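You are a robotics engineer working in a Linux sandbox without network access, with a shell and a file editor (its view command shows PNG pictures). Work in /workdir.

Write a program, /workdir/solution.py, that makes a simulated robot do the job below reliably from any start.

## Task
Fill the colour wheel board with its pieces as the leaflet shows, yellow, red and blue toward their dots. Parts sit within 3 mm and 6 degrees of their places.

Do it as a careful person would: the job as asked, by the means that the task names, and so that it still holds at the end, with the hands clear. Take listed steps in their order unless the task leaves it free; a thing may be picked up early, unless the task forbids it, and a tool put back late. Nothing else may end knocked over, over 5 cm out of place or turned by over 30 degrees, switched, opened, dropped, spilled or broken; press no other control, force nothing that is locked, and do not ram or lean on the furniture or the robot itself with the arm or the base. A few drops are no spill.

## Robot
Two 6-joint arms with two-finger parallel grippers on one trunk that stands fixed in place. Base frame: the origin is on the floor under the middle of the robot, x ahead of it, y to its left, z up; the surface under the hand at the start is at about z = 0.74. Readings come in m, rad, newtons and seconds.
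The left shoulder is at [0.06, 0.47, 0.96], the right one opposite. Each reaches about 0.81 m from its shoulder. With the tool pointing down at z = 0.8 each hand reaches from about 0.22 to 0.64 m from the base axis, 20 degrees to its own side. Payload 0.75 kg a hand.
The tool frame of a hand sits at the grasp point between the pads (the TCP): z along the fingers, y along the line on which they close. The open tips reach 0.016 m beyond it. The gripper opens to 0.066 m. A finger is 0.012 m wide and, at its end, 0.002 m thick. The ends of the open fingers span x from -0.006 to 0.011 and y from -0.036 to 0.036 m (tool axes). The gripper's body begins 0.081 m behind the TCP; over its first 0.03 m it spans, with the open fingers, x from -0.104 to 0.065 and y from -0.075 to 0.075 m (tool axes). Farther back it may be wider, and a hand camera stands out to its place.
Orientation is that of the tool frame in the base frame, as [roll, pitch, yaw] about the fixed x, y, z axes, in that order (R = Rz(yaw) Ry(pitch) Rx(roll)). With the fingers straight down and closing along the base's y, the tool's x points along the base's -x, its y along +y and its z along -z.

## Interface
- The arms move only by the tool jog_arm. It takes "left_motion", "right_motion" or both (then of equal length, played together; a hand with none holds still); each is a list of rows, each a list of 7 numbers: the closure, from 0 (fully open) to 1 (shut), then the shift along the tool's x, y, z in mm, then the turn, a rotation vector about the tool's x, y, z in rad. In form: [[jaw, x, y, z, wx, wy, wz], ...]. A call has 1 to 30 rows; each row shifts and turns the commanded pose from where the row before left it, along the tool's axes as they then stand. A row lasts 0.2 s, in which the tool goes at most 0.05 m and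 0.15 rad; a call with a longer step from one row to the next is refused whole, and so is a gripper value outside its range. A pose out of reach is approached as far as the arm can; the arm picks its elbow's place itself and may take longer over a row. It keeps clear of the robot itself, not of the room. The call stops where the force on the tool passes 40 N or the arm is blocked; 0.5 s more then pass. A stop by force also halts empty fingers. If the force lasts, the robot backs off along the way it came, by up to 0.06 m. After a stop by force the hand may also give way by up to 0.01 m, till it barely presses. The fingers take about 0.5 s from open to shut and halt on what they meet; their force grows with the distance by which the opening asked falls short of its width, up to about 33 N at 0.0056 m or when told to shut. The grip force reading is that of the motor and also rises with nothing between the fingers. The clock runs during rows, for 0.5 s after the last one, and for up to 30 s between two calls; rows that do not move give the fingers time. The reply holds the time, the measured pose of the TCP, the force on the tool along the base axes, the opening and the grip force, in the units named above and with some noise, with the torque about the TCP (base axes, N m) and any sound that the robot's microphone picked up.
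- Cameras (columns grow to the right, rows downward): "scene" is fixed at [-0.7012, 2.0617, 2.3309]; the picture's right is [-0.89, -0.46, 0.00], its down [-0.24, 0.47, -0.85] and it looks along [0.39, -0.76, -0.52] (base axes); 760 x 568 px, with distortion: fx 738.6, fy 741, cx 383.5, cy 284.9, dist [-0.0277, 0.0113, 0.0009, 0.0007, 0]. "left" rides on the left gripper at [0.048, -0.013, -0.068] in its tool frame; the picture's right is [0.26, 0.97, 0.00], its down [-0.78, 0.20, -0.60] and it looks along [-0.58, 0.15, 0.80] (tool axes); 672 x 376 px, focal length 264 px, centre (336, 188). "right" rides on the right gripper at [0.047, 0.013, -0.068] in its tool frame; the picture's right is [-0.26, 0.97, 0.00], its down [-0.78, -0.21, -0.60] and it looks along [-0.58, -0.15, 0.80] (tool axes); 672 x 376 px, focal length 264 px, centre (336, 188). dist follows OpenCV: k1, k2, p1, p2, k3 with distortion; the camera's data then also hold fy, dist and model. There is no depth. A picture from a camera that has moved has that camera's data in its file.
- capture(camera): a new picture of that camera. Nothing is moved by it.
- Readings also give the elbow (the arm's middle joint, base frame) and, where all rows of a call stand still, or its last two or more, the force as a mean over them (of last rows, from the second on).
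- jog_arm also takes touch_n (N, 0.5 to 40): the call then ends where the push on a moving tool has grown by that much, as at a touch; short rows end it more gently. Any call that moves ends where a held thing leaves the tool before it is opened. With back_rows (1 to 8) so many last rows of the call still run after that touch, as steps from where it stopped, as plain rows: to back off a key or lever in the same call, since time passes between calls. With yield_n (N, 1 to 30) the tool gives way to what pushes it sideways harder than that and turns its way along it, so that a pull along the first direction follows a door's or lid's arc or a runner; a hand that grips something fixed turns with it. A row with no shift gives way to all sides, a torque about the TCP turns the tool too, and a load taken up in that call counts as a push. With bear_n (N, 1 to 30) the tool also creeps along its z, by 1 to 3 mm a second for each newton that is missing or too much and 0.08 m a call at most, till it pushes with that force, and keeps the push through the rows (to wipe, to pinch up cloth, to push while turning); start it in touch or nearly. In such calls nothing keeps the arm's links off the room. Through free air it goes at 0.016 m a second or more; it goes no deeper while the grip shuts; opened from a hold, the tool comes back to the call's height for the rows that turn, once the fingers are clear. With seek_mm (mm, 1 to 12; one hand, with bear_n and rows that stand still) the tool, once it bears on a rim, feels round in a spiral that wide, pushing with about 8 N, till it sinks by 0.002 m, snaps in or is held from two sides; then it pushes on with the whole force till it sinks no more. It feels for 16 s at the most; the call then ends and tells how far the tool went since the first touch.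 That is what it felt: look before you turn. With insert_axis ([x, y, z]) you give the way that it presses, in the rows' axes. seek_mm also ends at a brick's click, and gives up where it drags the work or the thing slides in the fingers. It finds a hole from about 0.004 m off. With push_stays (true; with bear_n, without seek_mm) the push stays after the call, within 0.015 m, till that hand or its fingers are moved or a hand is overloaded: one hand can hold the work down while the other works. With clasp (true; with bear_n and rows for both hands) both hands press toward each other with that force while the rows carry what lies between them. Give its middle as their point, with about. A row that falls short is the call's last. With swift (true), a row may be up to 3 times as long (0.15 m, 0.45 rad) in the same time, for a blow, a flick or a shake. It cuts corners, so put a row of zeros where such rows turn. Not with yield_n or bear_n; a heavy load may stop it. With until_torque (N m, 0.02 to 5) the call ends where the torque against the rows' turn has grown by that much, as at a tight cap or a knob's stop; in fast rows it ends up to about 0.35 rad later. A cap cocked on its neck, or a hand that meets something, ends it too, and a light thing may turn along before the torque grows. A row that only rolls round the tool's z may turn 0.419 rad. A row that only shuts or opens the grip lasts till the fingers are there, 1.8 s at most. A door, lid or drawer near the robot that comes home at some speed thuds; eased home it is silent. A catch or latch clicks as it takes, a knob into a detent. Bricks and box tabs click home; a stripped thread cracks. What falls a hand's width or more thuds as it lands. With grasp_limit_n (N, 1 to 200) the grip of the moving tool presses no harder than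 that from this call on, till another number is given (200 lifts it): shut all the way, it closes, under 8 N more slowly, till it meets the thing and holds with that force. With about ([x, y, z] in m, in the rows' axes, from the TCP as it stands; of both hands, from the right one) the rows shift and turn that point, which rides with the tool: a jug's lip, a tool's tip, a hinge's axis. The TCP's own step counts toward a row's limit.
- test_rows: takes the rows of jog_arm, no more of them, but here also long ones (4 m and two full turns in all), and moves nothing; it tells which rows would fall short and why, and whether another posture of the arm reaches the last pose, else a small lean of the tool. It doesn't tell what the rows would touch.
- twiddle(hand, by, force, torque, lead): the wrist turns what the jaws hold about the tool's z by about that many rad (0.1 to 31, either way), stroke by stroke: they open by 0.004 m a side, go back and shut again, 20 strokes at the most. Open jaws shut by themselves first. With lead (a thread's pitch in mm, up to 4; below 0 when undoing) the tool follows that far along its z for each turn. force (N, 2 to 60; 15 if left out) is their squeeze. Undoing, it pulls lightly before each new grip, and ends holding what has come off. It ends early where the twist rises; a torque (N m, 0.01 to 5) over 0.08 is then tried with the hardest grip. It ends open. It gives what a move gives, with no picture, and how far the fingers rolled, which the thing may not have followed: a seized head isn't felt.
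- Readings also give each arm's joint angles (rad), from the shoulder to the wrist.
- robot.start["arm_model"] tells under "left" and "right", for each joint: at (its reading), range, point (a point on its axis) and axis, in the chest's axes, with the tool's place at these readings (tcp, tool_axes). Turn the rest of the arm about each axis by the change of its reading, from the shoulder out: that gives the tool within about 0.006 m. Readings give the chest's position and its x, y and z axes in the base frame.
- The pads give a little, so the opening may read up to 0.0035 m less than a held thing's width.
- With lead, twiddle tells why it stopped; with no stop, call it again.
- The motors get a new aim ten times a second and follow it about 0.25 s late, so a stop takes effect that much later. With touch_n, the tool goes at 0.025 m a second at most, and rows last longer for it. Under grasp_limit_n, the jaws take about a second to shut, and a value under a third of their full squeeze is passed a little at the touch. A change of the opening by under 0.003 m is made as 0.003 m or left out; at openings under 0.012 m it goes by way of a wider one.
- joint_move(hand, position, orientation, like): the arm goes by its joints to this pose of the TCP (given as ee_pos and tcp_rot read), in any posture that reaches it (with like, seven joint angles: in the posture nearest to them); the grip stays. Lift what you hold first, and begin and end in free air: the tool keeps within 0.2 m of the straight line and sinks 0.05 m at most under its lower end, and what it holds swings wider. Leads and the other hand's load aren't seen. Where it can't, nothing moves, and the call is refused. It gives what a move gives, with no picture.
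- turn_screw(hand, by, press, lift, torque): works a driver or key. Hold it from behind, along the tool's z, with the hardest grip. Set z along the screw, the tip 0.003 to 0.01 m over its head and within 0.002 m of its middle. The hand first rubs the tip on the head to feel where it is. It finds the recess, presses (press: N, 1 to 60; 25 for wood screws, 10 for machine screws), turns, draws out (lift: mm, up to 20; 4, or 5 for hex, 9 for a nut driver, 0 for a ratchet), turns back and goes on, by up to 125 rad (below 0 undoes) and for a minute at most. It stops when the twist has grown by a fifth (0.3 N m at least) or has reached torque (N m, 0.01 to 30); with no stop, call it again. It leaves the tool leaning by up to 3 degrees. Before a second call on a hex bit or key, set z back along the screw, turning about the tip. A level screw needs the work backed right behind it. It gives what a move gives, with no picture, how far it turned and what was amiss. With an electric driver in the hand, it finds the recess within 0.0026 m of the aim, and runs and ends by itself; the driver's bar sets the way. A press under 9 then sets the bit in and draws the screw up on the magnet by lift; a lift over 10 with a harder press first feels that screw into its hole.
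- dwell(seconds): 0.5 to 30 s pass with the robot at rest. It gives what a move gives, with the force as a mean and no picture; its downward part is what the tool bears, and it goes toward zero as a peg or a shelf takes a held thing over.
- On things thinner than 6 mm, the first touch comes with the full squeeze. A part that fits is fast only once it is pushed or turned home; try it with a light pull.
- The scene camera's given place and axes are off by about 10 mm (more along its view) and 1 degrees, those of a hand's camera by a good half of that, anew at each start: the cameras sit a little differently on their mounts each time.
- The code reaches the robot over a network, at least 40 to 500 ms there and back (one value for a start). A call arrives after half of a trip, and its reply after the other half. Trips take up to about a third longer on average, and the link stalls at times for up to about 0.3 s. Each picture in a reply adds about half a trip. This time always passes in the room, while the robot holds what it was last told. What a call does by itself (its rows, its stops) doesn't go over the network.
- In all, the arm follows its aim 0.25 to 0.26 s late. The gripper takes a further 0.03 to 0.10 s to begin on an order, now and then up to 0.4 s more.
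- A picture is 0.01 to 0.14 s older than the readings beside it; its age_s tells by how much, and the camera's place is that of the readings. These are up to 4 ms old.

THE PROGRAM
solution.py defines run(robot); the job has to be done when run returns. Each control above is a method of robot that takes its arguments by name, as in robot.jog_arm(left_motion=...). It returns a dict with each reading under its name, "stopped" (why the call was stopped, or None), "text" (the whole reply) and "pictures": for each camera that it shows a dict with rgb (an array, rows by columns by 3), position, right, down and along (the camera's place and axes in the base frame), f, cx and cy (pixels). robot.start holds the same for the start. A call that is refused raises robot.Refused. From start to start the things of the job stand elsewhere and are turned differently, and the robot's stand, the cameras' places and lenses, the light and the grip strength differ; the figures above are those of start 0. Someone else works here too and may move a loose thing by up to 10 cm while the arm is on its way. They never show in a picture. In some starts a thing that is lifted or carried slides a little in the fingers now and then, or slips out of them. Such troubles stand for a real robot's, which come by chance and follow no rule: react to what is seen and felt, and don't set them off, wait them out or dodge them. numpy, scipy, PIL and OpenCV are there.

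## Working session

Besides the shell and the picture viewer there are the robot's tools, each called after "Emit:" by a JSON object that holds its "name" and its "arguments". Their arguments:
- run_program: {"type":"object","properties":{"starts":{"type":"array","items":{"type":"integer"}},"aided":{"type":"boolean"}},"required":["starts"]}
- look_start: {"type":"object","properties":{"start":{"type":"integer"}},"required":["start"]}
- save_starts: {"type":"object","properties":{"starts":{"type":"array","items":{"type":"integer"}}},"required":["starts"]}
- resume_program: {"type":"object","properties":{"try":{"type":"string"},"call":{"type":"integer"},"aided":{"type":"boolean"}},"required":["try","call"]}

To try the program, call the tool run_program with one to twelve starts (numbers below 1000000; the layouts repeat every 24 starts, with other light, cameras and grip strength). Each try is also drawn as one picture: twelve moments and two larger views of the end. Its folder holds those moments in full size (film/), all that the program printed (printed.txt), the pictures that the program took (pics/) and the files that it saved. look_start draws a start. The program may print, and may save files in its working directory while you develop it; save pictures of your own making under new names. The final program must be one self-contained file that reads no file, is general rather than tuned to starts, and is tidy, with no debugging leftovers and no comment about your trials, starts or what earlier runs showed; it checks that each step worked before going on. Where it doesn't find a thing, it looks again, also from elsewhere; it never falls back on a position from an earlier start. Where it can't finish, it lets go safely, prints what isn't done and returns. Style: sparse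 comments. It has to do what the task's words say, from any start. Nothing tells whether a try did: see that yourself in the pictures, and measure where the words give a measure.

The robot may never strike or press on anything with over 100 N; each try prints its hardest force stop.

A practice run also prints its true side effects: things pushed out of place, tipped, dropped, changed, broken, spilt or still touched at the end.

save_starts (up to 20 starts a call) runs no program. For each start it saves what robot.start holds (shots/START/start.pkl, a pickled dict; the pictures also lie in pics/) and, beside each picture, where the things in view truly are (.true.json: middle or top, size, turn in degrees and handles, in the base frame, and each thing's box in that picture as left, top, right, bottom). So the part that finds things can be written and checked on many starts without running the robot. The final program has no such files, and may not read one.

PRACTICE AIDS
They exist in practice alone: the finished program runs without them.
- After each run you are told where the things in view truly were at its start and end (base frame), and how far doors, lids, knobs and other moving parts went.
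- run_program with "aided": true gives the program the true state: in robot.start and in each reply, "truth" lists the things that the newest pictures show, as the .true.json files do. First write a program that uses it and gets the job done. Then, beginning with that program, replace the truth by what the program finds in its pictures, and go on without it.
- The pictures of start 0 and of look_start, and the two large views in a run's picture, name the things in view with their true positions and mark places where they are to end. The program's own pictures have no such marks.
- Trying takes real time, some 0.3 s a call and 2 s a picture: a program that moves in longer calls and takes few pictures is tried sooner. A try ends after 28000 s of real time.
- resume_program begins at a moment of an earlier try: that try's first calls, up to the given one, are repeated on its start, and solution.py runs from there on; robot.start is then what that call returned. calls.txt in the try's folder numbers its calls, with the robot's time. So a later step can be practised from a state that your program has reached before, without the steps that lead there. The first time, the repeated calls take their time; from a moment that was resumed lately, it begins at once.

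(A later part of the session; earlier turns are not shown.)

```bash
cd /workdir && ls && wc -l src/*.py dev/*.py && cat build.sh && cat src/a_geom.py src/c_arm.py
```

```text
__pycache__
build.sh
cases
dev
mont.py
pics
runs
shots
solution.py
src
src_v1
src_v2
start0
v
   123 src/a_geom.py
   476 src/b_vision.py
   178 src/c_arm.py
   181 src/d_scene.py
   107 src/e_plan.py
   552 src/f_job.py
  1617 dev/_all.py
    19 dev/a1.py
    16 dev/a2.py
    20 dev/a3.py
    21 dev/a4.py
    18 dev/b1.py
    16 dev/b2.py
    16 dev/b3.py
    33 dev/c1.py
    28 dev/cs.py
    44 dev/dump.py
    16 dev/f0.py
    52 dev/f1.py
    21 dev/fake.py
    24 dev/g1.py
    19 dev/g2.py
    20 dev/g3.py
    15 dev/geo0.py
    77 dev/geo1.py
    14 dev/h1.py
    13 dev/h2.py
    12 dev/h3.py
    16 dev/h4.py
    17 dev/h5.py
    21 dev/h6.py
    16 dev/h7.py
    12 dev/h8.py
    11 dev/k1.py
    15 dev/k2.py
     9 dev/k3.py
    13 dev/k4.py
    29 dev/kin.py
    38 dev/lib.py
    10 dev/m1.py
     7 dev/p0.py
    19 dev/p1.py
    93 dev/p2.py
    32 dev/p3.py
    14 dev/p4.py
     9 dev/p5.py
    16 dev/p6.py
    15 dev/r1.py
    25 dev/r2.py
    12 dev/r3.py
    20 dev/r4.py
     7 dev/s1.py
     7 dev/s2.py
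    35 dev/t1.py
    19 dev/t10.py
    15 dev/t11.py
    15 dev/t12.py
    10 dev/t13.py
    17 dev/t14.py
    32 dev/t2.py
    23 dev/t3.py
     6 dev/t4.py
     6 dev/t5.py
    17 dev/t6.py
    13 dev/t7.py
    16 dev/t8.py
    32 dev/t9.py
   100 dev/vis0.py
    27 dev/x_land.py
     6 dev/x_main.py
    16 dev/x_step.py
     4 dev/x_survey.py
    20 dev/x_sync.py
    42 dev/z_log.py
  4702 total
#!/bin/sh
# ./build.sh dev [extra]  |  ./build.sh
cd /workdir
if [ "$1" = dev ]; then shift; cat src/[a-y]_*.py "$@" dev/z_log.py > solution.py
else cat src/[a-y]_*.py | grep -v '#DEV$' > solution.py; fi
python -m py_compile solution.py
"""Fill the colour wheel board with its 18 pieces, in the leaflet's order."""
import itertools
from collections import Counter

import cv2
import numpy as np
from numpy.linalg import norm
from scipy.optimize import linear_sum_assignment
from scipy.spatial.transform import Rotation

MM = 1e-3
DEG = np.pi / 180
UP = np.array([0., 0., 1.])

# The board's frame lies in its top face, x toward the yellow dot.
TABLE_Z = 0.74
BOARD_H = 21.5 * MM
POCKET = 6 * MM
RIM_R, RING_OUT, RING_IN, WALL, HEXAGON_R, DOT_R = np.array([126.3, 110.2, 78.5, 1.6, 72.1, 119]) * MM

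# A piece's frame lies in its top face, z along the knob, x away from the board's middle.
THICK, KNOB_R, KNOB_H = 9 * MM, 6.4 * MM, 16 * MM
PIECE_Z, BOARD_Z = TABLE_Z + THICK, TABLE_Z + BOARD_H
OUTLINE = {
    'segment': np.array([(15.38, 9.5), (12.39, 26.55), (-17.58, 18.61), (-15.78, 6.29),
                         (-15.78, -6.29), (-17.58, -18.61), (12.39, -26.55), (15.38, -9.5)]) * MM,
    'kite': np.array([(41.1, 0), (-11.75, 30.5), (-29.35, 0), (-11.75, -30.5)]) * MM,
    'triangle': np.array([(23, 0), (-11.5, 59.5), (-11.5, -59.5)]) * MM}
SEAT_R = {'segment': 94 * MM, 'kite': 30.2 * MM, 'triangle': 48.2 * MM}

# Clockwise from the yellow dot, 30 degrees apart, with the hue of each paint.
HUE = {'yellow': 55, 'amber': 40, 'orange': 23.5, 'vermilion': 9, 'red': -3, 'magenta': -36,
       'violet': -86, 'indigo': -117, 'blue': -140, 'turquoise': -174, 'green': 129, 'lime': 75}
ORDER = ([(c, 'triangle') for c in ('green', 'violet', 'orange')]
         + [(c, 'kite') for c in ('blue', 'red', 'yellow')]
         + [(c, 'segment') for c in ('blue', 'red', 'yellow', 'green', 'violet', 'orange',
                                     'lime', 'turquoise', 'indigo', 'magenta', 'vermilion', 'amber')])


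def turn(v):
    return Rotation.from_rotvec(np.asarray(v, float)).as_matrix()


def about(axis, angle):
    i, j = (axis + 1) % 3, (axis + 2) % 3
    out = np.zeros(np.shape(angle) + (3, 3))
    out[..., axis, axis] = 1
    out[..., i, i] = out[..., j, j] = np.cos(angle)
    out[..., j, i], out[..., i, j] = np.sin(angle), -np.sin(angle)
    return out


def frame(rot=np.eye(3), pos=(0, 0, 0)):
    rot, pos = np.asarray(rot), np.asarray(pos)
    out = np.zeros(np.broadcast_shapes(rot.shape[:-2], pos.shape[:-1]) + (4, 4))
    out[..., :3, :3], out[..., :3, 3], out[..., 3, 3] = rot, pos, 1
    return out


def shift(x, y, z):
    return frame(pos=(x, y, z))


def flat(pos, yaw):
    return frame(about(2, yaw), pos)


def inv(t):
    rot = np.swapaxes(t[..., :3, :3], -1, -2)
    return frame(rot, -(rot @ t[..., :3, 3:])[..., 0])


def apply(t, points):
    return points @ np.swapaxes(t[..., :3, :3], -1, -2) + t[..., None, :3, 3]


def twist(x):
    return frame(turn(x[..., 3:]), x[..., :3])


def untwist(t):
    return np.concatenate([t[..., :3, 3], Rotation.from_matrix(t[..., :3, :3]).as_rotvec()], -1)


def yaw_of(t):
    return np.arctan2(t[..., 1, 0] - t[..., 0, 1], t[..., 0, 0] + t[..., 1, 1])


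def lean_of(t):
    return np.arccos(np.clip(t[..., 2, 2], -1, 1))


def apart(a, b):
    return norm((a - b)[..., :2, 3], axis=-1)


def wrap(angle):
    return (angle + np.pi) % (2 * np.pi) - np.pi


def lift(xy, z=0.):
    xy = np.asarray(xy, float)
    return np.concatenate([xy, np.full(xy.shape[:-1] + (1,), z)], -1)


def circle(angles):
    return np.stack([np.cos(angles), np.sin(angles)], -1)


def grid(*axes):
    return np.stack(np.meshgrid(*axes, indexing='ij'), -1).reshape(-1, len(axes))


def span(half, step):
    n = int(round(half / step))
    return np.arange(-n, n + 1) * step


def seat(name):
    """Pose of a piece in its pocket, in the board's frame."""
    colour, kind = name
    angle = -30 * DEG * list(HUE).index(colour)
    return flat(lift(SEAT_R[kind] * circle(angle), THICK - POCKET), angle)


# ---------------------------------------------------------------- arms

UPPER_ARM, FOREARM, HAND = np.array([.06, 0, .3]), .3, .2
HAND_DOWN = np.diag([-1., 1, -1])
JOINT_RANGE = np.array([(-2.5, -1.3, .42, -2.6, .3, -2.92), (2.5, 1.14, 2.9, 2.6, 2.08, 2.92)])
JOINT_RESERVE = np.array([.05, .04, .12, .05, .06, .05])
OPENING = 66 * MM
# Friction leaves each joint short of its aim by STICK; SPRING is its stiffness in N m per rad.
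STICK = np.array([3, 18, 8, 4, 7, 3.5]) * 1e-3
SPRING = np.array([43, 265, 227, 10, 37, 10])
# How far an arm may differ from its model: joint zeros, sag, turn and shift of the camera, place of the shoulder.
DOUBT = np.array([.03] * 6 + [1e-4, .03, .03, .05, .05, 1e-4] + [.0004] * 3 + [.008] * 3 + [.002] * 3 + [.002] * 3)
SUBSETS = np.array(list(itertools.product((0, 1), repeat=6)))


def chain(q):
    """Tool pose from the shoulder, and the tool's speed and spin for each joint."""
    q = np.moveaxis(q, -1, 0)
    rots = list(itertools.accumulate((about(axis, a) for axis, a in zip((2, 1, 1, 2, 1, 2), q)), np.matmul))
    hand = HAND * rots[5][..., 2]
    fore = hand + FOREARM * rots[2][..., 2]
    whole = fore + rots[1] @ UPPER_ARM
    axes = np.stack([rot[..., axis] for rot, axis in zip(rots, (2, 1, 1, 2, 1, 2))], -2)
    return frame(rots[5], whole), np.cross(axes, np.stack([whole, whole, fore, hand, hand, hand], -2)), axes


def unchain(t):
    x, y, z = np.moveaxis(t[..., :3, 3] - HAND * t[..., :3, 2], -1, 0)
    upper, skew = norm(UPPER_ARM), np.arctan2(UPPER_ARM[0], UPPER_ARM[2])
    bend = np.arccos(np.clip((x * x + y * y + z * z - upper ** 2 - FOREARM ** 2) / (2 * upper * FOREARM), -1, 1))
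    waist = np.arctan2(y, x)
    rise = np.arctan2(np.hypot(x, y), z) - np.arctan2(FOREARM * np.sin(bend), upper + FOREARM * np.cos(bend))
    m = about(1, -rise - bend) @ about(2, -waist) @ t[..., :3, :3]
    return np.stack([waist, rise - skew, bend + skew, np.arctan2(m[..., 1, 2], m[..., 0, 2]),
                     np.arccos(np.clip(m[..., 2, 2], -1, 1)), np.arctan2(m[..., 2, 1], -m[..., 2, 0])], -1)


def rows_needed(poses, stride, swing):
    steps = untwist(inv(poses[:-1]) @ poses[1:])
    return np.maximum(norm(steps[:, :3], axis=1) / stride, norm(steps[:, 3:], axis=1) / swing)


class Setback(Exception):
    """A step did not work; the job looks again and goes on from what it sees."""


class Arm:
    """One arm: q is what its motors read, aim what they are told, tool(q) where the hand truly is."""

    def __init__(self, robot, hand):
        self.robot, self.hand = robot, hand
        model, chest = robot.start['arm_model'][hand], np.array(robot.start['chest position'])
        self.shoulder = chest + model['point'][1]
        self.seat, self.white = nominal_mount(hand), np.ones(3, np.float32)
        self.assume(np.zeros(len(DOUBT)))
        self.read(robot.start)
        self.aim = unchain(frame(np.transpose(model['tool_axes']), chest + model['tcp'] - self.shoulder))
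        self.droop, self.heading, self.opening = np.array([0, -.012, 0, 0, -.003, 0]), np.zeros(6), OPENING

    def assume(self, errors):
        self.errors, self.offset, self.flex = errors, errors[:6], errors[6:12]
        self.mount = frame(pos=FINGERTIP) @ twist(errors[12:18]) @ frame(pos=-FINGERTIP) @ self.seat
        self.base = frame(pos=self.shoulder) @ twist(errors[18:])

    def read(self, reply):
        rot = Rotation.from_euler('xyz', reply[self.hand + '_tcp_rot']).as_matrix()
        self.q = unchain(frame(rot, reply[self.hand + '_ee_pos'] - self.shoulder))
        self.width = reply[self.hand + '_grip_width']

    def tool(self, q=None):
        q = self.q if q is None else q
        return self.base @ chain(q + self.offset + self.flex * chain(q)[1][..., 2])[0]

    def joints(self, tool):
        q = unchain(inv(self.base) @ tool) - self.offset
        return q - self.flex * chain(q - self.flex * chain(q)[1][..., 2])[1][..., 2]

    def look(self):
        return View(self.robot.capture(camera=self.hand)['pictures'][self.hand], self)

    def play(self, aims, opening=None):
        """Send these aims, one to a row, or to several where one would be too long."""
        self.opening = self.opening if opening is None else opening
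        aims = np.vstack([self.aim, aims])
        aims[:, 2] = np.maximum(aims[:, 2], .27)
        aims[:, 5] = np.clip(aims[:, 5], -3.03, 3.03)
        aims[0] = self.aim
        while (parts := np.int32(rows_needed(chain(aims)[0], .049, .147)) + 1).max() > 1:
            aims = np.vstack([aims[0]] + [np.linspace(a, b, n + 1)[1:] for a, b, n in zip(aims, aims[1:], parts)])
        poses = chain(aims)[0]
        rows = untwist(inv(poses[:-1]) @ poses[1:]) * (1e3, 1e3, 1e3, 1, 1, 1)
        rows = np.c_[np.full(len(rows), 1 - self.opening / OPENING), rows]
        for chunk in np.array_split(np.arange(len(rows)), (len(rows) + 29) // 30):
            try:
                reply = self.robot.jog_arm(**{self.hand + '_motion': rows[chunk].tolist()})
            except self.robot.Refused as why:
                raise Setback(f'a move was refused: {why}')
            self.read(reply)
            self.aim = aims[chunk[-1] + 1]
            if reply['stopped']:
                self.aim, self.heading = self.q.copy(), np.zeros(6)
                raise Setback(f'the {self.hand} arm was stopped: {reply["stopped"]}')

    def slack(self):
        """Difference between aim and reading at which friction holds each joint evenly."""
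        return self.aim - self.q - self.heading * STICK

    def lead(self, path, slack):
        """Aims that lead the joints along this path of readings."""
        at, aims = self.q, []
        for goal in path:
            moved = ((goal - at) * self.heading > 1e-9) | (abs(goal - at) > .002)
            self.heading, at = np.where(moved, np.sign(goal - at), self.heading), np.where(moved, goal, at)
            aims.append(at + slack + self.heading * STICK)
        return aims

    def follow(self, legs, opening=None):
        """Go along legs of (tool poses, longest row in m), slowing down at the end."""
        path, at = [], self.q
        for poses, stride in legs:
            leg = np.vstack([at, self.joints(poses)])
            length = np.r_[0, np.cumsum(rows_needed(chain(leg)[0], stride, min(.135, 8 * stride)) + 1e-6)]
            marks = np.linspace(0, length[-1], int(length[-1]) + 2)[1:]
            path += list(np.transpose([np.interp(marks, length, joint) for joint in leg.T]))
            at = path[-1]
        if len(path) > 1:
            path[-1:] = [path[-1] + share * (path[-2] - path[-1]) for share in (.3, .08, 0)]
        self.play(self.lead(path + [at], self.droop), opening)
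        self.droop += .15 * np.clip(self.slack() - self.droop, -.01, .01)

    def ease(self, goal):
        """Go to a pose close by, keeping whatever the aim pushes with."""
        path = self.joints(self.line(goal))
        self.play(self.lead(path[[1, 3, 5, 7, 7]], self.slack()))

    def line(self, goal, start=None):
        start = self.tool() if start is None else start
        return start @ twist(np.linspace(0, 1, 9)[1:, None] * untwist(inv(start) @ goal))

    def miss(self, goal):
        """How far the fingertips are from the goal, along and about the base's axes."""
        tool = self.tool()
        return np.r_[(apply(goal, FINGERTIP[None]) - apply(tool, FINGERTIP[None]))[0], untwist(goal @ inv(tool))[3:]]

    def slope(self):
        _, speed, spin = chain(self.q + self.offset)
        return np.c_[speed + np.cross(spin, self.tool()[:3, :3] @ FINGERTIP), spin].T

    def creep(self, miss, tolerance, force=np.zeros(3), rows=2):
        """A short move by those joints that do it most surely, ending with this extra force on the fingertips."""
        slope, miss = self.slope() / tolerance[:, None], miss / tolerance
        slopes = slope * SUBSETS[:, None]
        steps = np.linalg.solve(slopes.mT @ slopes + np.eye(6) / .05 ** 2, slopes.mT @ miss[:, None])[..., 0]
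        scatter = SUBSETS * (.001 + .15 * STICK * abs(np.sign(steps) - self.heading))
        cost = ((steps @ slope.T - miss) ** 2).sum(1) + (scatter ** 2 @ slope.T ** 2).sum(1)
        step = steps[cost.argmin()]
        heading = np.where(step != 0, np.sign(step), self.heading)
        start = self.aim + .85 * (heading - self.heading) * STICK
        end = start + step + force @ self.slope()[:3] / SPRING
        self.heading = heading
        self.play(np.vstack([np.linspace(start, end, rows + 1)[1:], end]))

    def settle(self, goal, tolerance, tries=6):
        for _ in range(tries):
            miss = self.miss(goal)
            if (abs(miss) < tolerance).all():
                return
            self.creep(miss, tolerance)

    def relax(self):
        """Take back whatever the aim pushes with."""
        self.heading = np.zeros(6)
        self.play([(self.aim + self.q + self.droop) / 2, self.q + self.droop])

    def grip(self, opening):
        self.play([self.aim], opening)
```

```bash
cd /workdir && cat src/b_vision.py
```

```text
# ---------------------------------------------------------------- pictures

FINGERTIP = np.array([2.3, 0, 16.5]) * MM
FINGER_PARTS = [np.array(part) * MM for part in (
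    [(x, y, 16.5) for x in (-2.7, 7.3) for y in (0, 1.8)] + [(x, y, -38) for x in (-21.5, 18.5) for y in (5, 25.5)],
    [(x, y, z) for x, z in ((18, -35), (26, -41), (29, -48), (29, -60), (-30, -60), (-22, -35)) for y in (4, 27)])]
KNOB_BEVEL = 1.5 * MM
WOOD = .33 * np.exp(37j * DEG)
GLOW = .65 * WOOD
KNOB_HULL = np.vstack([lift(KNOB_R * circle(np.arange(12) * 30 * DEG), z) for z in (0, KNOB_H)])
BOARD_HULL = np.vstack([lift(RIM_R * circle(np.arange(36) * 10 * DEG), z) for z in (0, -BOARD_H)])


def nominal_mount(hand):
    s = 1 if hand == 'right' else -1
    axes = [[-.256 * s, -.7755, -.577], [.9667, -.2055 * s, -.1527 * s], [0, -.5969, .8023]]
    return frame(Rotation.from_matrix(axes).as_matrix(), (.0475, .013 * s, -.068))


def body_hull(kind):
    return np.vstack([lift(OUTLINE[kind], z) for z in (0, -THICK)])


def chroma_of(rgb):
    r, g, b = np.moveaxis(rgb, -1, 0)
    return (r - .5 * (g + b) + .866j * (g - b)) / (np.maximum(np.maximum(r, g), b) + 12)


def likeness(chroma, paint):
    """1 where a colour is that paint in any light, 0 where it is not."""
    along = chroma / paint
    return np.clip(along.real, 0, 1) * np.exp(-(along.imag / (.4 * np.maximum(along.real, .2))) ** 2)


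class View:
    """A hand camera's picture, white-balanced, with the arm's readings beside it."""

    def __init__(self, picture, arm):
        self.arm, self.q, self.width = arm, arm.q.copy(), arm.width
        self.f, self.centre = picture['f'], np.array([picture['cx'], picture['cy']]) - .5
        raw = cv2.GaussianBlur(np.asarray(picture['rgb'], np.float32), (0, 0), .6)
        self.size = np.array(raw.shape[1::-1])
        self.burnt = (raw.max(2) > 250).astype(np.float32)
        self.im = raw / self.white_of(raw)
        self.lum = np.log(self.im[..., :2].mean(2) + 60)
        self.warm = (self.im[..., 0] - self.im[..., 2]) / (self.im.mean(2) + 40)

    def white_of(self, raw):
        pixels = raw[::4, ::4].reshape(-1, 3)
        pixels = pixels[(pixels.min(1) > 100) & (pixels.max(1) < 250) & (abs(chroma_of(pixels / self.arm.white)) < .13)]
        if len(pixels) > 600:
            pixels = pixels[pixels.sum(1) >= np.median(pixels.sum(1))]
            self.arm.white = np.median(pixels / pixels.mean(1)[:, None], 0)
        return self.arm.white

    @property
    def pose(self):
        return self.arm.tool(self.q) @ self.arm.mount

    def pixels(self, points):
        return points[..., :2] / np.maximum(points[..., 2:], 4 * MM) * self.f + self.centre

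    def project(self, pose, points):
        return self.pixels(apply(pose, points))

    def sample(self, image, uv):
        flat_uv = np.asarray(uv, np.float32).reshape(-1, 2)
        padded = np.zeros((len(flat_uv) // 1024 + 1, 1024, 2), np.float32)
        padded.reshape(-1, 2)[:len(flat_uv)] = flat_uv
        out = cv2.remap(image, padded, None, cv2.INTER_LINEAR, borderMode=cv2.BORDER_CONSTANT)
        return out.reshape((-1,) + image.shape[2:])[:len(flat_uv)].reshape(np.shape(uv)[:-1] + image.shape[2:])

    def cover(self, mask, pose, hull, grow=2):
        points = apply(pose, hull)
        if points[:, 2].max() > 10 * MM:
            corners = cv2.convexHull(np.int32(np.clip(self.pixels(points), -8000, 8000) * 4))
            cv2.fillConvexPoly(mask, corners, 0, cv2.LINE_8, 2)
            cv2.polylines(mask, [corners], True, 0, 2 * grow, cv2.LINE_8, 2)

    def cover_piece(self, mask, pose, kind, grow=2):
        self.cover(mask, pose, body_hull(kind), grow)
        self.cover(mask, pose, KNOB_HULL, grow)

    def free(self):
        """Mask of what the gripper does not hide."""
        mask = np.zeros(self.im.shape[:2], np.float32)
        mask[2:-2, 2:-2] = 1
        for side, part in itertools.product((-1, 1), FINGER_PARTS):
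            self.cover(mask, inv(self.arm.mount), (part + (0, self.width / 2, 0)) * (1, side, 1), 3)
        dark = cv2.morphologyEx(np.uint8(self.im.max(2) < 80), cv2.MORPH_OPEN, np.ones((15, 15)))
        dark[:self.size[1] * 2 // 3] = 0
        mask[cv2.dilate(dark, np.ones((9, 9))) > 0] = 0
        return mask


class Edges:
    """Points on an object's edges, with their directions, outward sides and how they show in a picture."""

    def __init__(self, points, along, outward, contrast, mask, weight=1.):
        self.points, self.along, self.outward = (np.asarray(a, float).reshape(-1, 3) for a in (points, along, outward))
        self.contrast, self.mask, self.weight = contrast, mask, weight

    def moved(self, pose):
        rot = pose[:3, :3].T
        return Edges(apply(pose, self.points), self.along @ rot, self.outward @ rot, self.contrast, self.mask, self.weight)

    def shown(self, view, pose):
        points, rot = apply(pose, self.points), pose[:3, :3].T
        uv = view.pixels(points)
        normal = (view.pixels(points + 1e-4 * self.along @ rot) - uv)[:, ::-1] * (1, -1)
        normal /= norm(normal, axis=1)[:, None] + 1e-12
        normal *= np.sign(((view.pixels(points + 1e-4 * self.outward @ rot) - uv) * normal).sum(1))[:, None]
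        seen = (points[:, 2] > 15 * MM) & (view.sample(self.mask, uv) > .9)
        return self.points[seen], uv[seen], normal[seen]

    def match(self, view, pose, reach):
        points, uv, normal = self.shown(view, pose)
        steps = span(reach + 2, .5)
        line = uv[:, None] + steps[:, None] * normal[:, None]
        contrast = self.contrast(line)[:, 1:-1]
        contrast = np.minimum(contrast, 2 + .3 * contrast)
        steps = steps[2:-2]
        best = np.clip((contrast * (1 - .5 * (steps / (reach + 1)) ** 2)).argmax(1), 1, len(steps) - 2)
        left, mid, right = (contrast[np.arange(len(best)), best + k] for k in (-1, 0, 1))
        offset = steps[best] + .5 * np.clip(.5 * (left - right) / np.minimum(left - 2 * mid + right, -1e-6), -1, 1)
        return points, uv + offset[:, None] * normal, normal, np.clip(mid - .2, 0, 1), np.full(len(uv), self.weight)


def fall_of(view, image, unit):
    def contrast(line):
        values = view.sample(image, line)
        return (values[:, :-2] - values[:, 2:]) / unit
    return contrast


def paint_edge(view, paint, glow=0., inner=False):
    """Where the paint ends, whatever shadow lies beyond; or, if inner, where it only changes its shade."""
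    colour = 2 / 3 * (paint * np.exp(-2j * np.pi / 3 * np.arange(3))).real
    colour = np.float32(colour + 1 - colour.max())

    def contrast(line):
        rgb = view.sample(view.im, line)
        change = (rgb[:, :-2] - rgb[:, 2:]) / (3 + .012 * (rgb[:, :-2] + rgb[:, 2:]).max(2))[..., None]
        rgb = np.pad(rgb, ((0, 0), (5, 5), (0, 0)), 'edge')
        like = np.max([likeness(chroma_of(rgb), shade) for shade in {paint, paint + glow}], 0)
        if inner:
            return .5 * norm(change, axis=2) * np.clip(2 * np.minimum(like[:, 2:-10], like[:, 10:-2]), 0, 1)
        beyond = (rgb[:, 12:] + 5) / norm(rgb[:, 12:] + 5, axis=2)[..., None]
        own = colour - (beyond @ colour)[..., None] * beyond
        return (change * own).sum(2) / np.maximum(norm(own, axis=2), .2) * np.clip(3 * like[:, 2:-10], .15, 1)
    return contrast


class Fit:
    """An object's pose in the camera's frame, found by drawing its edges onto those in the picture."""

    def __init__(self, view, start, model, sigma, reaches, prior=None):
        self.view, self.pose = view, start
        prior = start if prior is None else prior
        firmness = np.diag(1 / np.square(sigma)) if np.ndim(sigma) == 1 else sigma
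        for reach in reaches:
            parts = [edges.match(view, self.pose, reach) for edges in model(self.pose)]
            points, found, normal, strength, weight = (np.concatenate(a) for a in zip(*parts))
            for _ in range(4):
                at = apply(self.pose, points)
                miss = ((view.pixels(at) - found) * normal).sum(1)
                slope = np.c_[normal, -(normal * at[:, :2]).sum(1) / at[:, 2]] * view.f / at[:, 2:] @ self.pose[:3, :3]
                slope = np.c_[slope, np.cross(points, slope)]
                trust = weight * strength / (1 + (2.5 * miss / reach) ** 2) ** 2
                self.information = slope.T @ (slope * trust[:, None])
                pull = slope.T @ (trust * miss) + firmness @ untwist(inv(prior) @ self.pose)
                self.pose = self.pose @ twist(-np.linalg.solve(self.information + firmness, pull))
        self.count = len(points)
        self.support = (weight * strength * np.exp(-miss ** 2)).sum()
        self.score = self.support / max(weight.sum(), 1)

    @property
    def world(self):
        return self.view.pose @ self.pose


def fit_fingers(views):
    """Where the camera really sits on the hand, from the open fingers, which stay put in its pictures."""
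    view, mount = views[0], views[0].arm.mount
    bright = np.sort([v.im.max(2) for v in views], 0)[-1 - len(views) // 4]
    lines = [((7.3, 1.8, 16.5), (14.7, 17.3, -19.5), (1, 1, .5), 20), ((7.3, 0, 16.5), (-2.7, 0, 16.5), (0, 0, 1), 8),
             ((-2.7, 0, 16.5), (-15.1, 3.4, -19.5), (-1, -1, 0), 20)]
    rows = np.vstack([np.array([(a + t * np.subtract(b, a) + (0, view.width / MM / 2, 0), np.subtract(b, a), out)
                                for t in np.linspace(.08, .92, n)]) * (1, side, 1)
                      for side in (-1, 1) for a, b, out, n in lines])
    edges = Edges(rows[:, 0] * MM - FINGERTIP, rows[:, 1] / 10, rows[:, 2], fall_of(view, -bright, 15),
                  np.ones_like(bright))
    start = inv(mount) @ frame(pos=FINGERTIP)
    points, _, normal = edges.shown(view, start)
    dark = cv2.GaussianBlur(np.clip((150 - bright) / 60, 0, 1), (0, 0), 1)
    moves = np.float32(grid(*[span(21 * MM, 1.5 * MM)] * 3))
    uv = view.pixels(np.float32(apply(start, points)) + moves[:, None])
    score = (view.sample(dark, uv - 4 * normal) - view.sample(dark, uv + 4 * normal)).mean(1)
    start = frame(pos=moves[score.argmax()]) @ start
    return Fit(view, start, lambda pose: [edges], [.01] * 3 + [.1 * DEG] * 3, (5, 3, 2, 2))


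# ---------------------------------------------------------------- pieces

def depth_in(kind, points):
    """How far inside a piece's outline these points lie."""
    corners = np.float32(OUTLINE[kind] / MM)
    return np.array([cv2.pointPolygonTest(corners, tuple(p), True) for p in points / MM]) * MM


def border_of(corners):
    rows = np.array([(a + t * (b - a), (b - a) / norm(b - a)) for a, b in zip(corners, np.roll(corners, -1, 0))
                     for t in np.linspace(0, 1, int(norm(b - a) / (2 * MM)) + 2)[1:-1]])
    return lift(rows[:, 0]), lift(rows[:, 1]), np.cross(lift(rows[:, 1]), UP)


def top_points(kind):
    points = grid(span(60 * MM, 2 * MM), span(60 * MM, 2 * MM))
    return lift(points[(depth_in(kind, points) > 2 * MM) & (norm(points, axis=1) > KNOB_R + 2 * MM)])


BORDER = {kind: border_of(corners) for kind, corners in OUTLINE.items()}
TOP_POINTS = {kind: top_points(kind) for kind in OUTLINE}
RING = lift(circle(np.arange(24) * 15 * DEG))


def piece_model(view, kind, paint, mask, thick=THICK):
    """Edges of a piece, of whose sides so much shows."""
    points, along, outward = BORDER[kind]
    # Light thrown back by the wood tints the sides.
    outer, foot, inner = paint_edge(view, paint), paint_edge(view, paint, GLOW), paint_edge(view, paint, GLOW, True)

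    def model(pose):
        eye = inv(pose)[:3, 3]
        clear = mask.copy()
        view.cover(clear, pose, KNOB_HULL)
        side = ((eye - points) * outward).sum(1) / ((eye - points) ** 2).sum(1) * thick * view.f
        edges = [Edges(points[pick] - depth * UP, along[pick], outward[pick], contrast, clear)
                 for pick, depth, contrast in ((side < 0, 0, outer), (side > 3, 0, inner), (side >= 0, thick, foot))]
        knob = KNOB_R * RING + np.where(RING @ eye < KNOB_R, KNOB_H - KNOB_BEVEL, 0)[:, None] * UP
        pick = depth_in(kind, (eye + (knob - eye) * eye[2] / (eye[2] - knob[:, 2:]) + 2 * MM * RING)[:, :2]) > 0
        return edges + [Edges(knob[pick], np.cross(UP, RING[pick]), -RING[pick], outer, mask)]
    return model


def paint_of(view, pose, kind, mask):
    """Colour of a piece's top face, the share of that face that is of this colour, and its brightness."""
    clear = mask.copy()
    view.cover(clear, pose, KNOB_HULL, 1)
    uv = view.project(pose, TOP_POINTS[kind])
    uv = uv[view.sample(clear, uv) > .9]
    if len(uv) < 10:
        return 1e-3 + 0j, 0., 0.
    rgb = view.sample(view.im, uv)
    chroma = chroma_of(rgb)
    sound = view.sample(view.burnt, uv) < .3
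    good = chroma[sound] if sound.mean() > .2 else chroma
    paint = np.median(good.real) + 1j * np.median(good.imag) + 1e-6
    return paint, np.mean(likeness(chroma, paint) > .4), np.median(rgb.max(1))


class Sighting:
    """A piece in one picture. score tells how well its outline fits, weight how far it is to be trusted."""

    def __init__(self, kind, fit, mask, shape=1.):
        self.kind, self.fit, view = kind, fit, fit.view
        self.paint, evenness, brightness = paint_of(view, fit.pose, kind, mask)
        self.hue = np.angle(self.paint) / DEG
        # Warm paints look redder in the shade.
        self.hue += .04 * (200 - brightness) * np.exp(-((self.hue - 30) / 30) ** 2)
        self.shown = view.sample(mask, view.project(fit.pose, TOP_POINTS[kind])).mean()
        self.score = fit.score * evenness * shape
        uv = view.project(fit.pose, lift(grid(*[span(2 * MM, 2 * MM)] * 2), KNOB_H))
        knob = chroma_of(view.sample(view.im, uv)).mean()
        wooden = abs(knob - .2 * np.exp(35j * DEG)) < .22 and view.sample(mask, uv).mean() > .5
        knobbed = np.clip((abs(knob - self.paint) - .06) / .1, 0, 1) if wooden else .15
        painted = .15 if abs(self.hue - 37) < 13 and abs(self.paint) < .38 else 1
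        eye = inv(fit.pose)[:3, 3]
        self.weight = self.score ** 2 * self.shown * knobbed * painted * min(1, 1.3 * eye[2] / norm(eye))


def match_outline(like, eye):
    """Best kind, shift and turn of a piece in a map of likeness seen from above, 2 mm to a cell."""
    half = 38
    slant = -eye[:2] / eye[2] / (2 * MM)
    knob = np.int32(np.r_[np.zeros(2), slant * KNOB_H][[1, 0, 3, 2]] * 8 + half * 8 + .5).reshape(2, 2)
    best = []
    for kind, corners in OUTLINE.items():
        tries = []
        for yaw in np.arange(36) * 10 * DEG:
            top = corners @ about(2, yaw)[:2, :2].T / (2 * MM) + half
            body = np.zeros((2 * half + 1,) * 2, np.float32)
            for depth in (0, THICK / 2, THICK):
                cv2.fillPoly(body, [np.int32((top - slant * depth)[:, ::-1] * 8 + .5)], 1, cv2.LINE_8, 3)
            core = cv2.erode(body, np.ones((2, 2)))
            template = core - .8 * (cv2.dilate(body, cv2.getStructuringElement(cv2.MORPH_ELLIPSE, (7, 7))) - body)
            cv2.line(template, tuple(knob[0].tolist()), tuple(knob[1].tolist()), 0, 6, cv2.LINE_8, 3)
            score = cv2.matchTemplate(like, template, cv2.TM_CCORR) / np.abs(template).sum()
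            cell = np.unravel_index(score.argmax(), score.shape)
            tries.append((score[cell], kind, (np.array(cell) + half - len(like) // 2) * 2 * MM, yaw))
        tries.sort(key=lambda t: -t[0])
        best += tries[:1] + [next(t for t in tries if abs(wrap(t[3] - tries[0][3])) > 50 * DEG)]
    return sorted(best, key=lambda t: -t[0])


def find_pieces(view, mask, height, middle, half):
    """Pieces that lie flat with their top at this height, within half (x, y) of middle."""
    camera = view.pose
    xs, ys = (m + span(h + .11, 2 * MM) for m, h in zip(middle, half))
    cells = lift(grid(xs, ys), height).reshape(len(xs), len(ys), 3)
    points = apply(inv(camera), cells)
    uv = view.pixels(points)
    known = view.sample(mask, uv) * (points[..., 2] > .02) * (norm(points, axis=2) < 2.6 * (camera[2, 3] - height))
    chroma = chroma_of(view.sample(view.im, uv)) * known
    smooth = cv2.blur(chroma.real, (3, 3)) + 1j * cv2.blur(chroma.imag, (3, 3))
    seeds = np.zeros(smooth.shape)
    seeds[55:-55, 55:-55] = cv2.erode(abs(smooth), np.ones((3, 3)))[55:-55, 55:-55]
    found = []
    for _ in range(60):
        i, j = np.unravel_index(seeds.argmax(), seeds.shape)
        if seeds[i, j] < .17:
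            break
        window = np.s_[i - 55:i + 56, j - 55:j + 56]
        soft = likeness(chroma[window], smooth[i, j] * .7)
        labels = cv2.connectedComponents(np.uint8(soft > .5))[1]
        blob = np.uint8((labels == labels[55, 55]) & (soft > .5))
        blob[55, 55] = 1
        near = np.hypot(*np.mgrid[-55:56, -55:56]) < 25
        seeds[window][(cv2.dilate(blob, np.ones((5, 5))) > 0) & (near | (blob.sum() > 2500))] = 0
        if not 70 < blob.sum() < 2500:
            continue
        like = np.float32((2 * np.clip(2 * soft - .5, 0, 1) - 1) * known[window])
        tries = match_outline(like, camera[:3, 3] - cells[i, j])
        options = []
        for score, kind, offset, yaw in tries[:3]:
            if score > max(.35, tries[0][0] - .1):
                start = inv(camera) @ flat(cells[i, j] + lift(offset), yaw)
                paint = paint_of(view, start, kind, mask)[0]
                scale = np.clip(2.5 * MM * view.f / norm(start[:3, 3]), 2, 6)
                fit = Fit(view, start, piece_model(view, kind, paint, mask), [.005] * 3 + [DEG, DEG, 10 * DEG],
                          (1.5 * scale, scale, 2, 1.5))
                options.append(Sighting(kind, fit, mask, min(score / .7, 1)))
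        if options:
            found.append(max(options, key=lambda s: s.score))
    kept = []
    for sighting in sorted(found, key=lambda s: -s.score):
        if (sighting.score > .3 and sighting.shown > .4 and abs(sighting.paint) > .15
                and all(apart(sighting.fit.world, k.fit.world) > .025 for k in kept)):
            kept.append(sighting)
    return kept


def paint_map(view, paint, mask):
    """1 on that paint, -1 off it, 0 where the picture does not tell."""
    middle = max(.4, .3 + .75 * likeness(WOOD, paint))
    return np.float32(np.clip((likeness(chroma_of(view.im), paint) - middle) / .12, -1, 1) * mask)


def overlap(view, kind, painted, poses):
    """How well a piece at each of these poses covers its paint."""
    points, _, outward = (part[::2] for part in BORDER[kind])
    probes = [points + side * 1.5 * MM * outward - depth * UP for side in (-1, 1) for depth in (0, .7 * THICK)]
    top, foot, beside, below, knob = (view.sample(painted, view.project(poses, probe))
                                      for probe in probes + [4.5 * MM * RING[::3] + KNOB_H * UP])
    return (.7 * top + .3 * foot - np.minimum(beside, below)).mean(-1) - .3 * knob.mean(-1)


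def search_piece(view, kind, paint, mask, guesses, spread):
    """A piece that may lie any way near one of the guesses; the rows of spread are the twists that are likely."""
    painted, random = cv2.GaussianBlur(paint_map(view, paint, mask), (0, 0), 1), np.random.default_rng(0)
    poses = np.reshape(guesses, (-1, 4, 4))
    for scale, count in ((1, 6000), (.5, 2500), (.3, 1500), (.2, 1500), (.1, 1000)):
        poses = np.resize(poses, (count, 4, 4)) @ twist(scale * random.normal(size=(count, 6)) @ spread)
        poses = poses[np.argsort(-overlap(view, kind, painted, poses))[:count // 50]]
    model, firmness = piece_model(view, kind, paint, mask), np.linalg.inv(spread.T @ spread)
    fits = [Fit(view, pose, model, firmness, (6, 4, 3, 2.5, 2)) for pose in poses[:3]]
    return Sighting(kind, max(fits, key=lambda f: f.support), mask)


def fit_held(view, kind, guess):
    """The piece in the fingers; guess is its pose in the tool's frame."""
    mask, start = view.free(), inv(view.arm.mount) @ guess
    across = guess[1, :3]
    along = np.cross(across, UP)
    axes = np.array([across, along, np.cross(along, across)])
    motion = np.block([[axes, np.zeros((3, 3))], [np.cross(8 * MM * UP, axes), axes]])
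    spread = motion * np.array([.15 * MM, MM, .7 * MM, .7 * DEG, .25 * DEG, 2 * DEG])[:, None]
    paint = paint_of(view, start, kind, mask)[0]
    near = Sighting(kind, Fit(view, start, piece_model(view, kind, paint, mask), np.linalg.inv(spread.T @ spread),
                              (12, 9, 6, 4, 3, 2.5, 2.5)), mask)
    far = search_piece(view, kind, paint, mask, start, spread * np.array([1, 3, 4, 12, 2, 4])[:, None])
    cover = overlap(view, kind, paint_map(view, paint, mask), np.array([near.fit.pose, far.fit.pose]))
    global LAST; LAST = near, far, cover  #DEV
    return far if far.score > near.score + .1 and cover[1] > cover[0] + .1 else near


def fit_seated(view, kind, place, paint, mask):
    """The piece near this place in the camera's frame, and whether it lies flat in its pocket."""
    fits = [Fit(view, place, piece_model(view, kind, paint, mask, thick), [MM, MM, .1 * MM, .1 * DEG, .1 * DEG, DEG],
                (8, 6, 4, 3, 2, 2)) for thick in (THICK - POCKET, THICK)]
    sunk = Sighting(kind, max(fits, key=lambda f: f.score), mask)
    free = search_piece(view, kind, paint, mask, place @ shift(0, 0, 3 * MM), np.diag([4 * MM] * 3 + [7 * DEG] * 3))
    flat_off, free_off = inv(place) @ sunk.fit.pose, inv(place) @ free.fit.pose
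    note('seated', None, sunk.score, untwist(flat_off)[[0, 1, 5]] * (1e3, 1e3, 57), free.score, untwist(free_off) * DEVS)  #DEV
    perched = free.score > sunk.score + .12 and (lean_of(free_off) > 4.5 * DEG or free_off[2, 3] > 4 * MM)
    home = norm(flat_off[:2, 3]) < 2.6 * MM and abs(yaw_of(flat_off)) < 4 * DEG and abs(np.angle(sunk.paint / paint)) < 14 * DEG
    return (sunk, True) if home and sunk.score > .4 and not perched else (free, False)


# ---------------------------------------------------------------- board

def pocket_edges():
    rows = []
    for k in range(12):
        middle = -30 * DEG * k
        for u in circle(middle + np.linspace(-12, 12, 13) * DEG):
            rows += [(*RING_OUT * u, *-u, k), (*RING_IN * u, *u, k)]
        for side in (-1, 1):
            u = circle(middle + side * 15 * DEG)
            inward = side * np.array([u[1], -u[0]])
            rows += [(*r * u + WALL * inward, *inward, k) for r in np.linspace(.082, .106, 8)]
    for u in circle((30 + 60 * np.arange(6)) * DEG):
        rows += [(*HEXAGON_R * .866 * u + t * np.array([-u[1], u[0]]), *-u, 12) for t in np.linspace(-.032, .032, 20)]
    rows = np.array(rows)
    return lift(rows[:, :2]), lift(rows[:, 2:4]), rows[:, 4]


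POCKET_EDGES = pocket_edges()


def board_model(view, pose, mask, placed):
    """Edges of the board near this pose: its rim, its empty pockets and the tops of the placed pieces."""
    wood, tops = mask.copy(), mask.copy()
    for name in placed:
        view.cover_piece(wood, pose @ placed[name].pose, name[1], 3)
        view.cover(tops, pose @ placed[name].pose, KNOB_HULL, 3)
    points, inward, _ = POCKET_EDGES
    out = lift(circle(np.arange(1, 360, 2) * DEG))
    out = out[out @ inv(pose)[:3, 3] < RIM_R]
    parts = [Edges(points, np.cross(UP, inward), inward, fall_of(view, view.lum, .05), wood),
             Edges(out * RIM_R, np.cross(UP, out), out, fall_of(view, view.warm, .05), wood)]
    for name, piece in placed.items():
        at = pose @ piece.pose
        if view.sample(tops, view.project(at, TOP_POINTS[name[1]])).mean() > .2:
            paint = paint_of(view, at, name[1], tops)[0]
            for edges in piece_model(view, name[1], paint, tops, THICK - POCKET)(at)[:3]:
                edges.weight = .6 if name[1] == 'segment' else .1
                parts.append(edges.moved(piece.pose))
    return lambda _: parts


def search_board(view, guess, mask, reach=(.02, .02, .012)):
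    """Fit of the empty board, whose place in the camera's frame is known only roughly."""
    model = board_model(view, guess, mask, {})
    points, _, normal = model(guess)[0].shown(view, guess)
    if len(points) < 80:
        return None
    points, normal = points[::2], normal[::2]
    slope = -(cv2.Sobel(view.lum, -1, 1, 0) + 1j * cv2.Sobel(view.lum, -1, 0, 1)) / 8
    moves = grid(*[span(r, d * MM) for r, d in zip(reach, (2, 2, 3))])
    uv = view.pixels(np.float32(apply(guess, points)) + np.float32(moves @ guess[:3, :3].T)[:, None])
    sector = np.round(np.arctan2(normal[:, 1], normal[:, 0]) * 8 / np.pi) % 16
    score = np.zeros(len(moves))
    for k in np.unique(sector):
        facing = np.clip((slope * np.exp(-1j * k * np.pi / 8)).real / (abs(slope) + 1e-6), 0, 1)
        facing = np.float32(facing ** 4 * np.clip(abs(slope) / .05, 0, 1))
        facing = cv2.GaussianBlur(cv2.dilate(facing, np.ones((5, 5))), (0, 0), 1.5)
        score += view.sample((facing - facing[mask > .5].mean()) * mask, uv[:, sector == k]).sum(1)
    fits = []
    for _ in range(4):
        move = moves[score.argmax()]
        score[norm(moves - move, axis=1) < 7 * MM] = -np.inf
        fits.append(Fit(view, guess @ frame(pos=move), model, [.02] * 3 + [3 * DEG] * 3, (6, 4, 3, 2, 2)))
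    return max(fits, key=lambda f: f.support)
```

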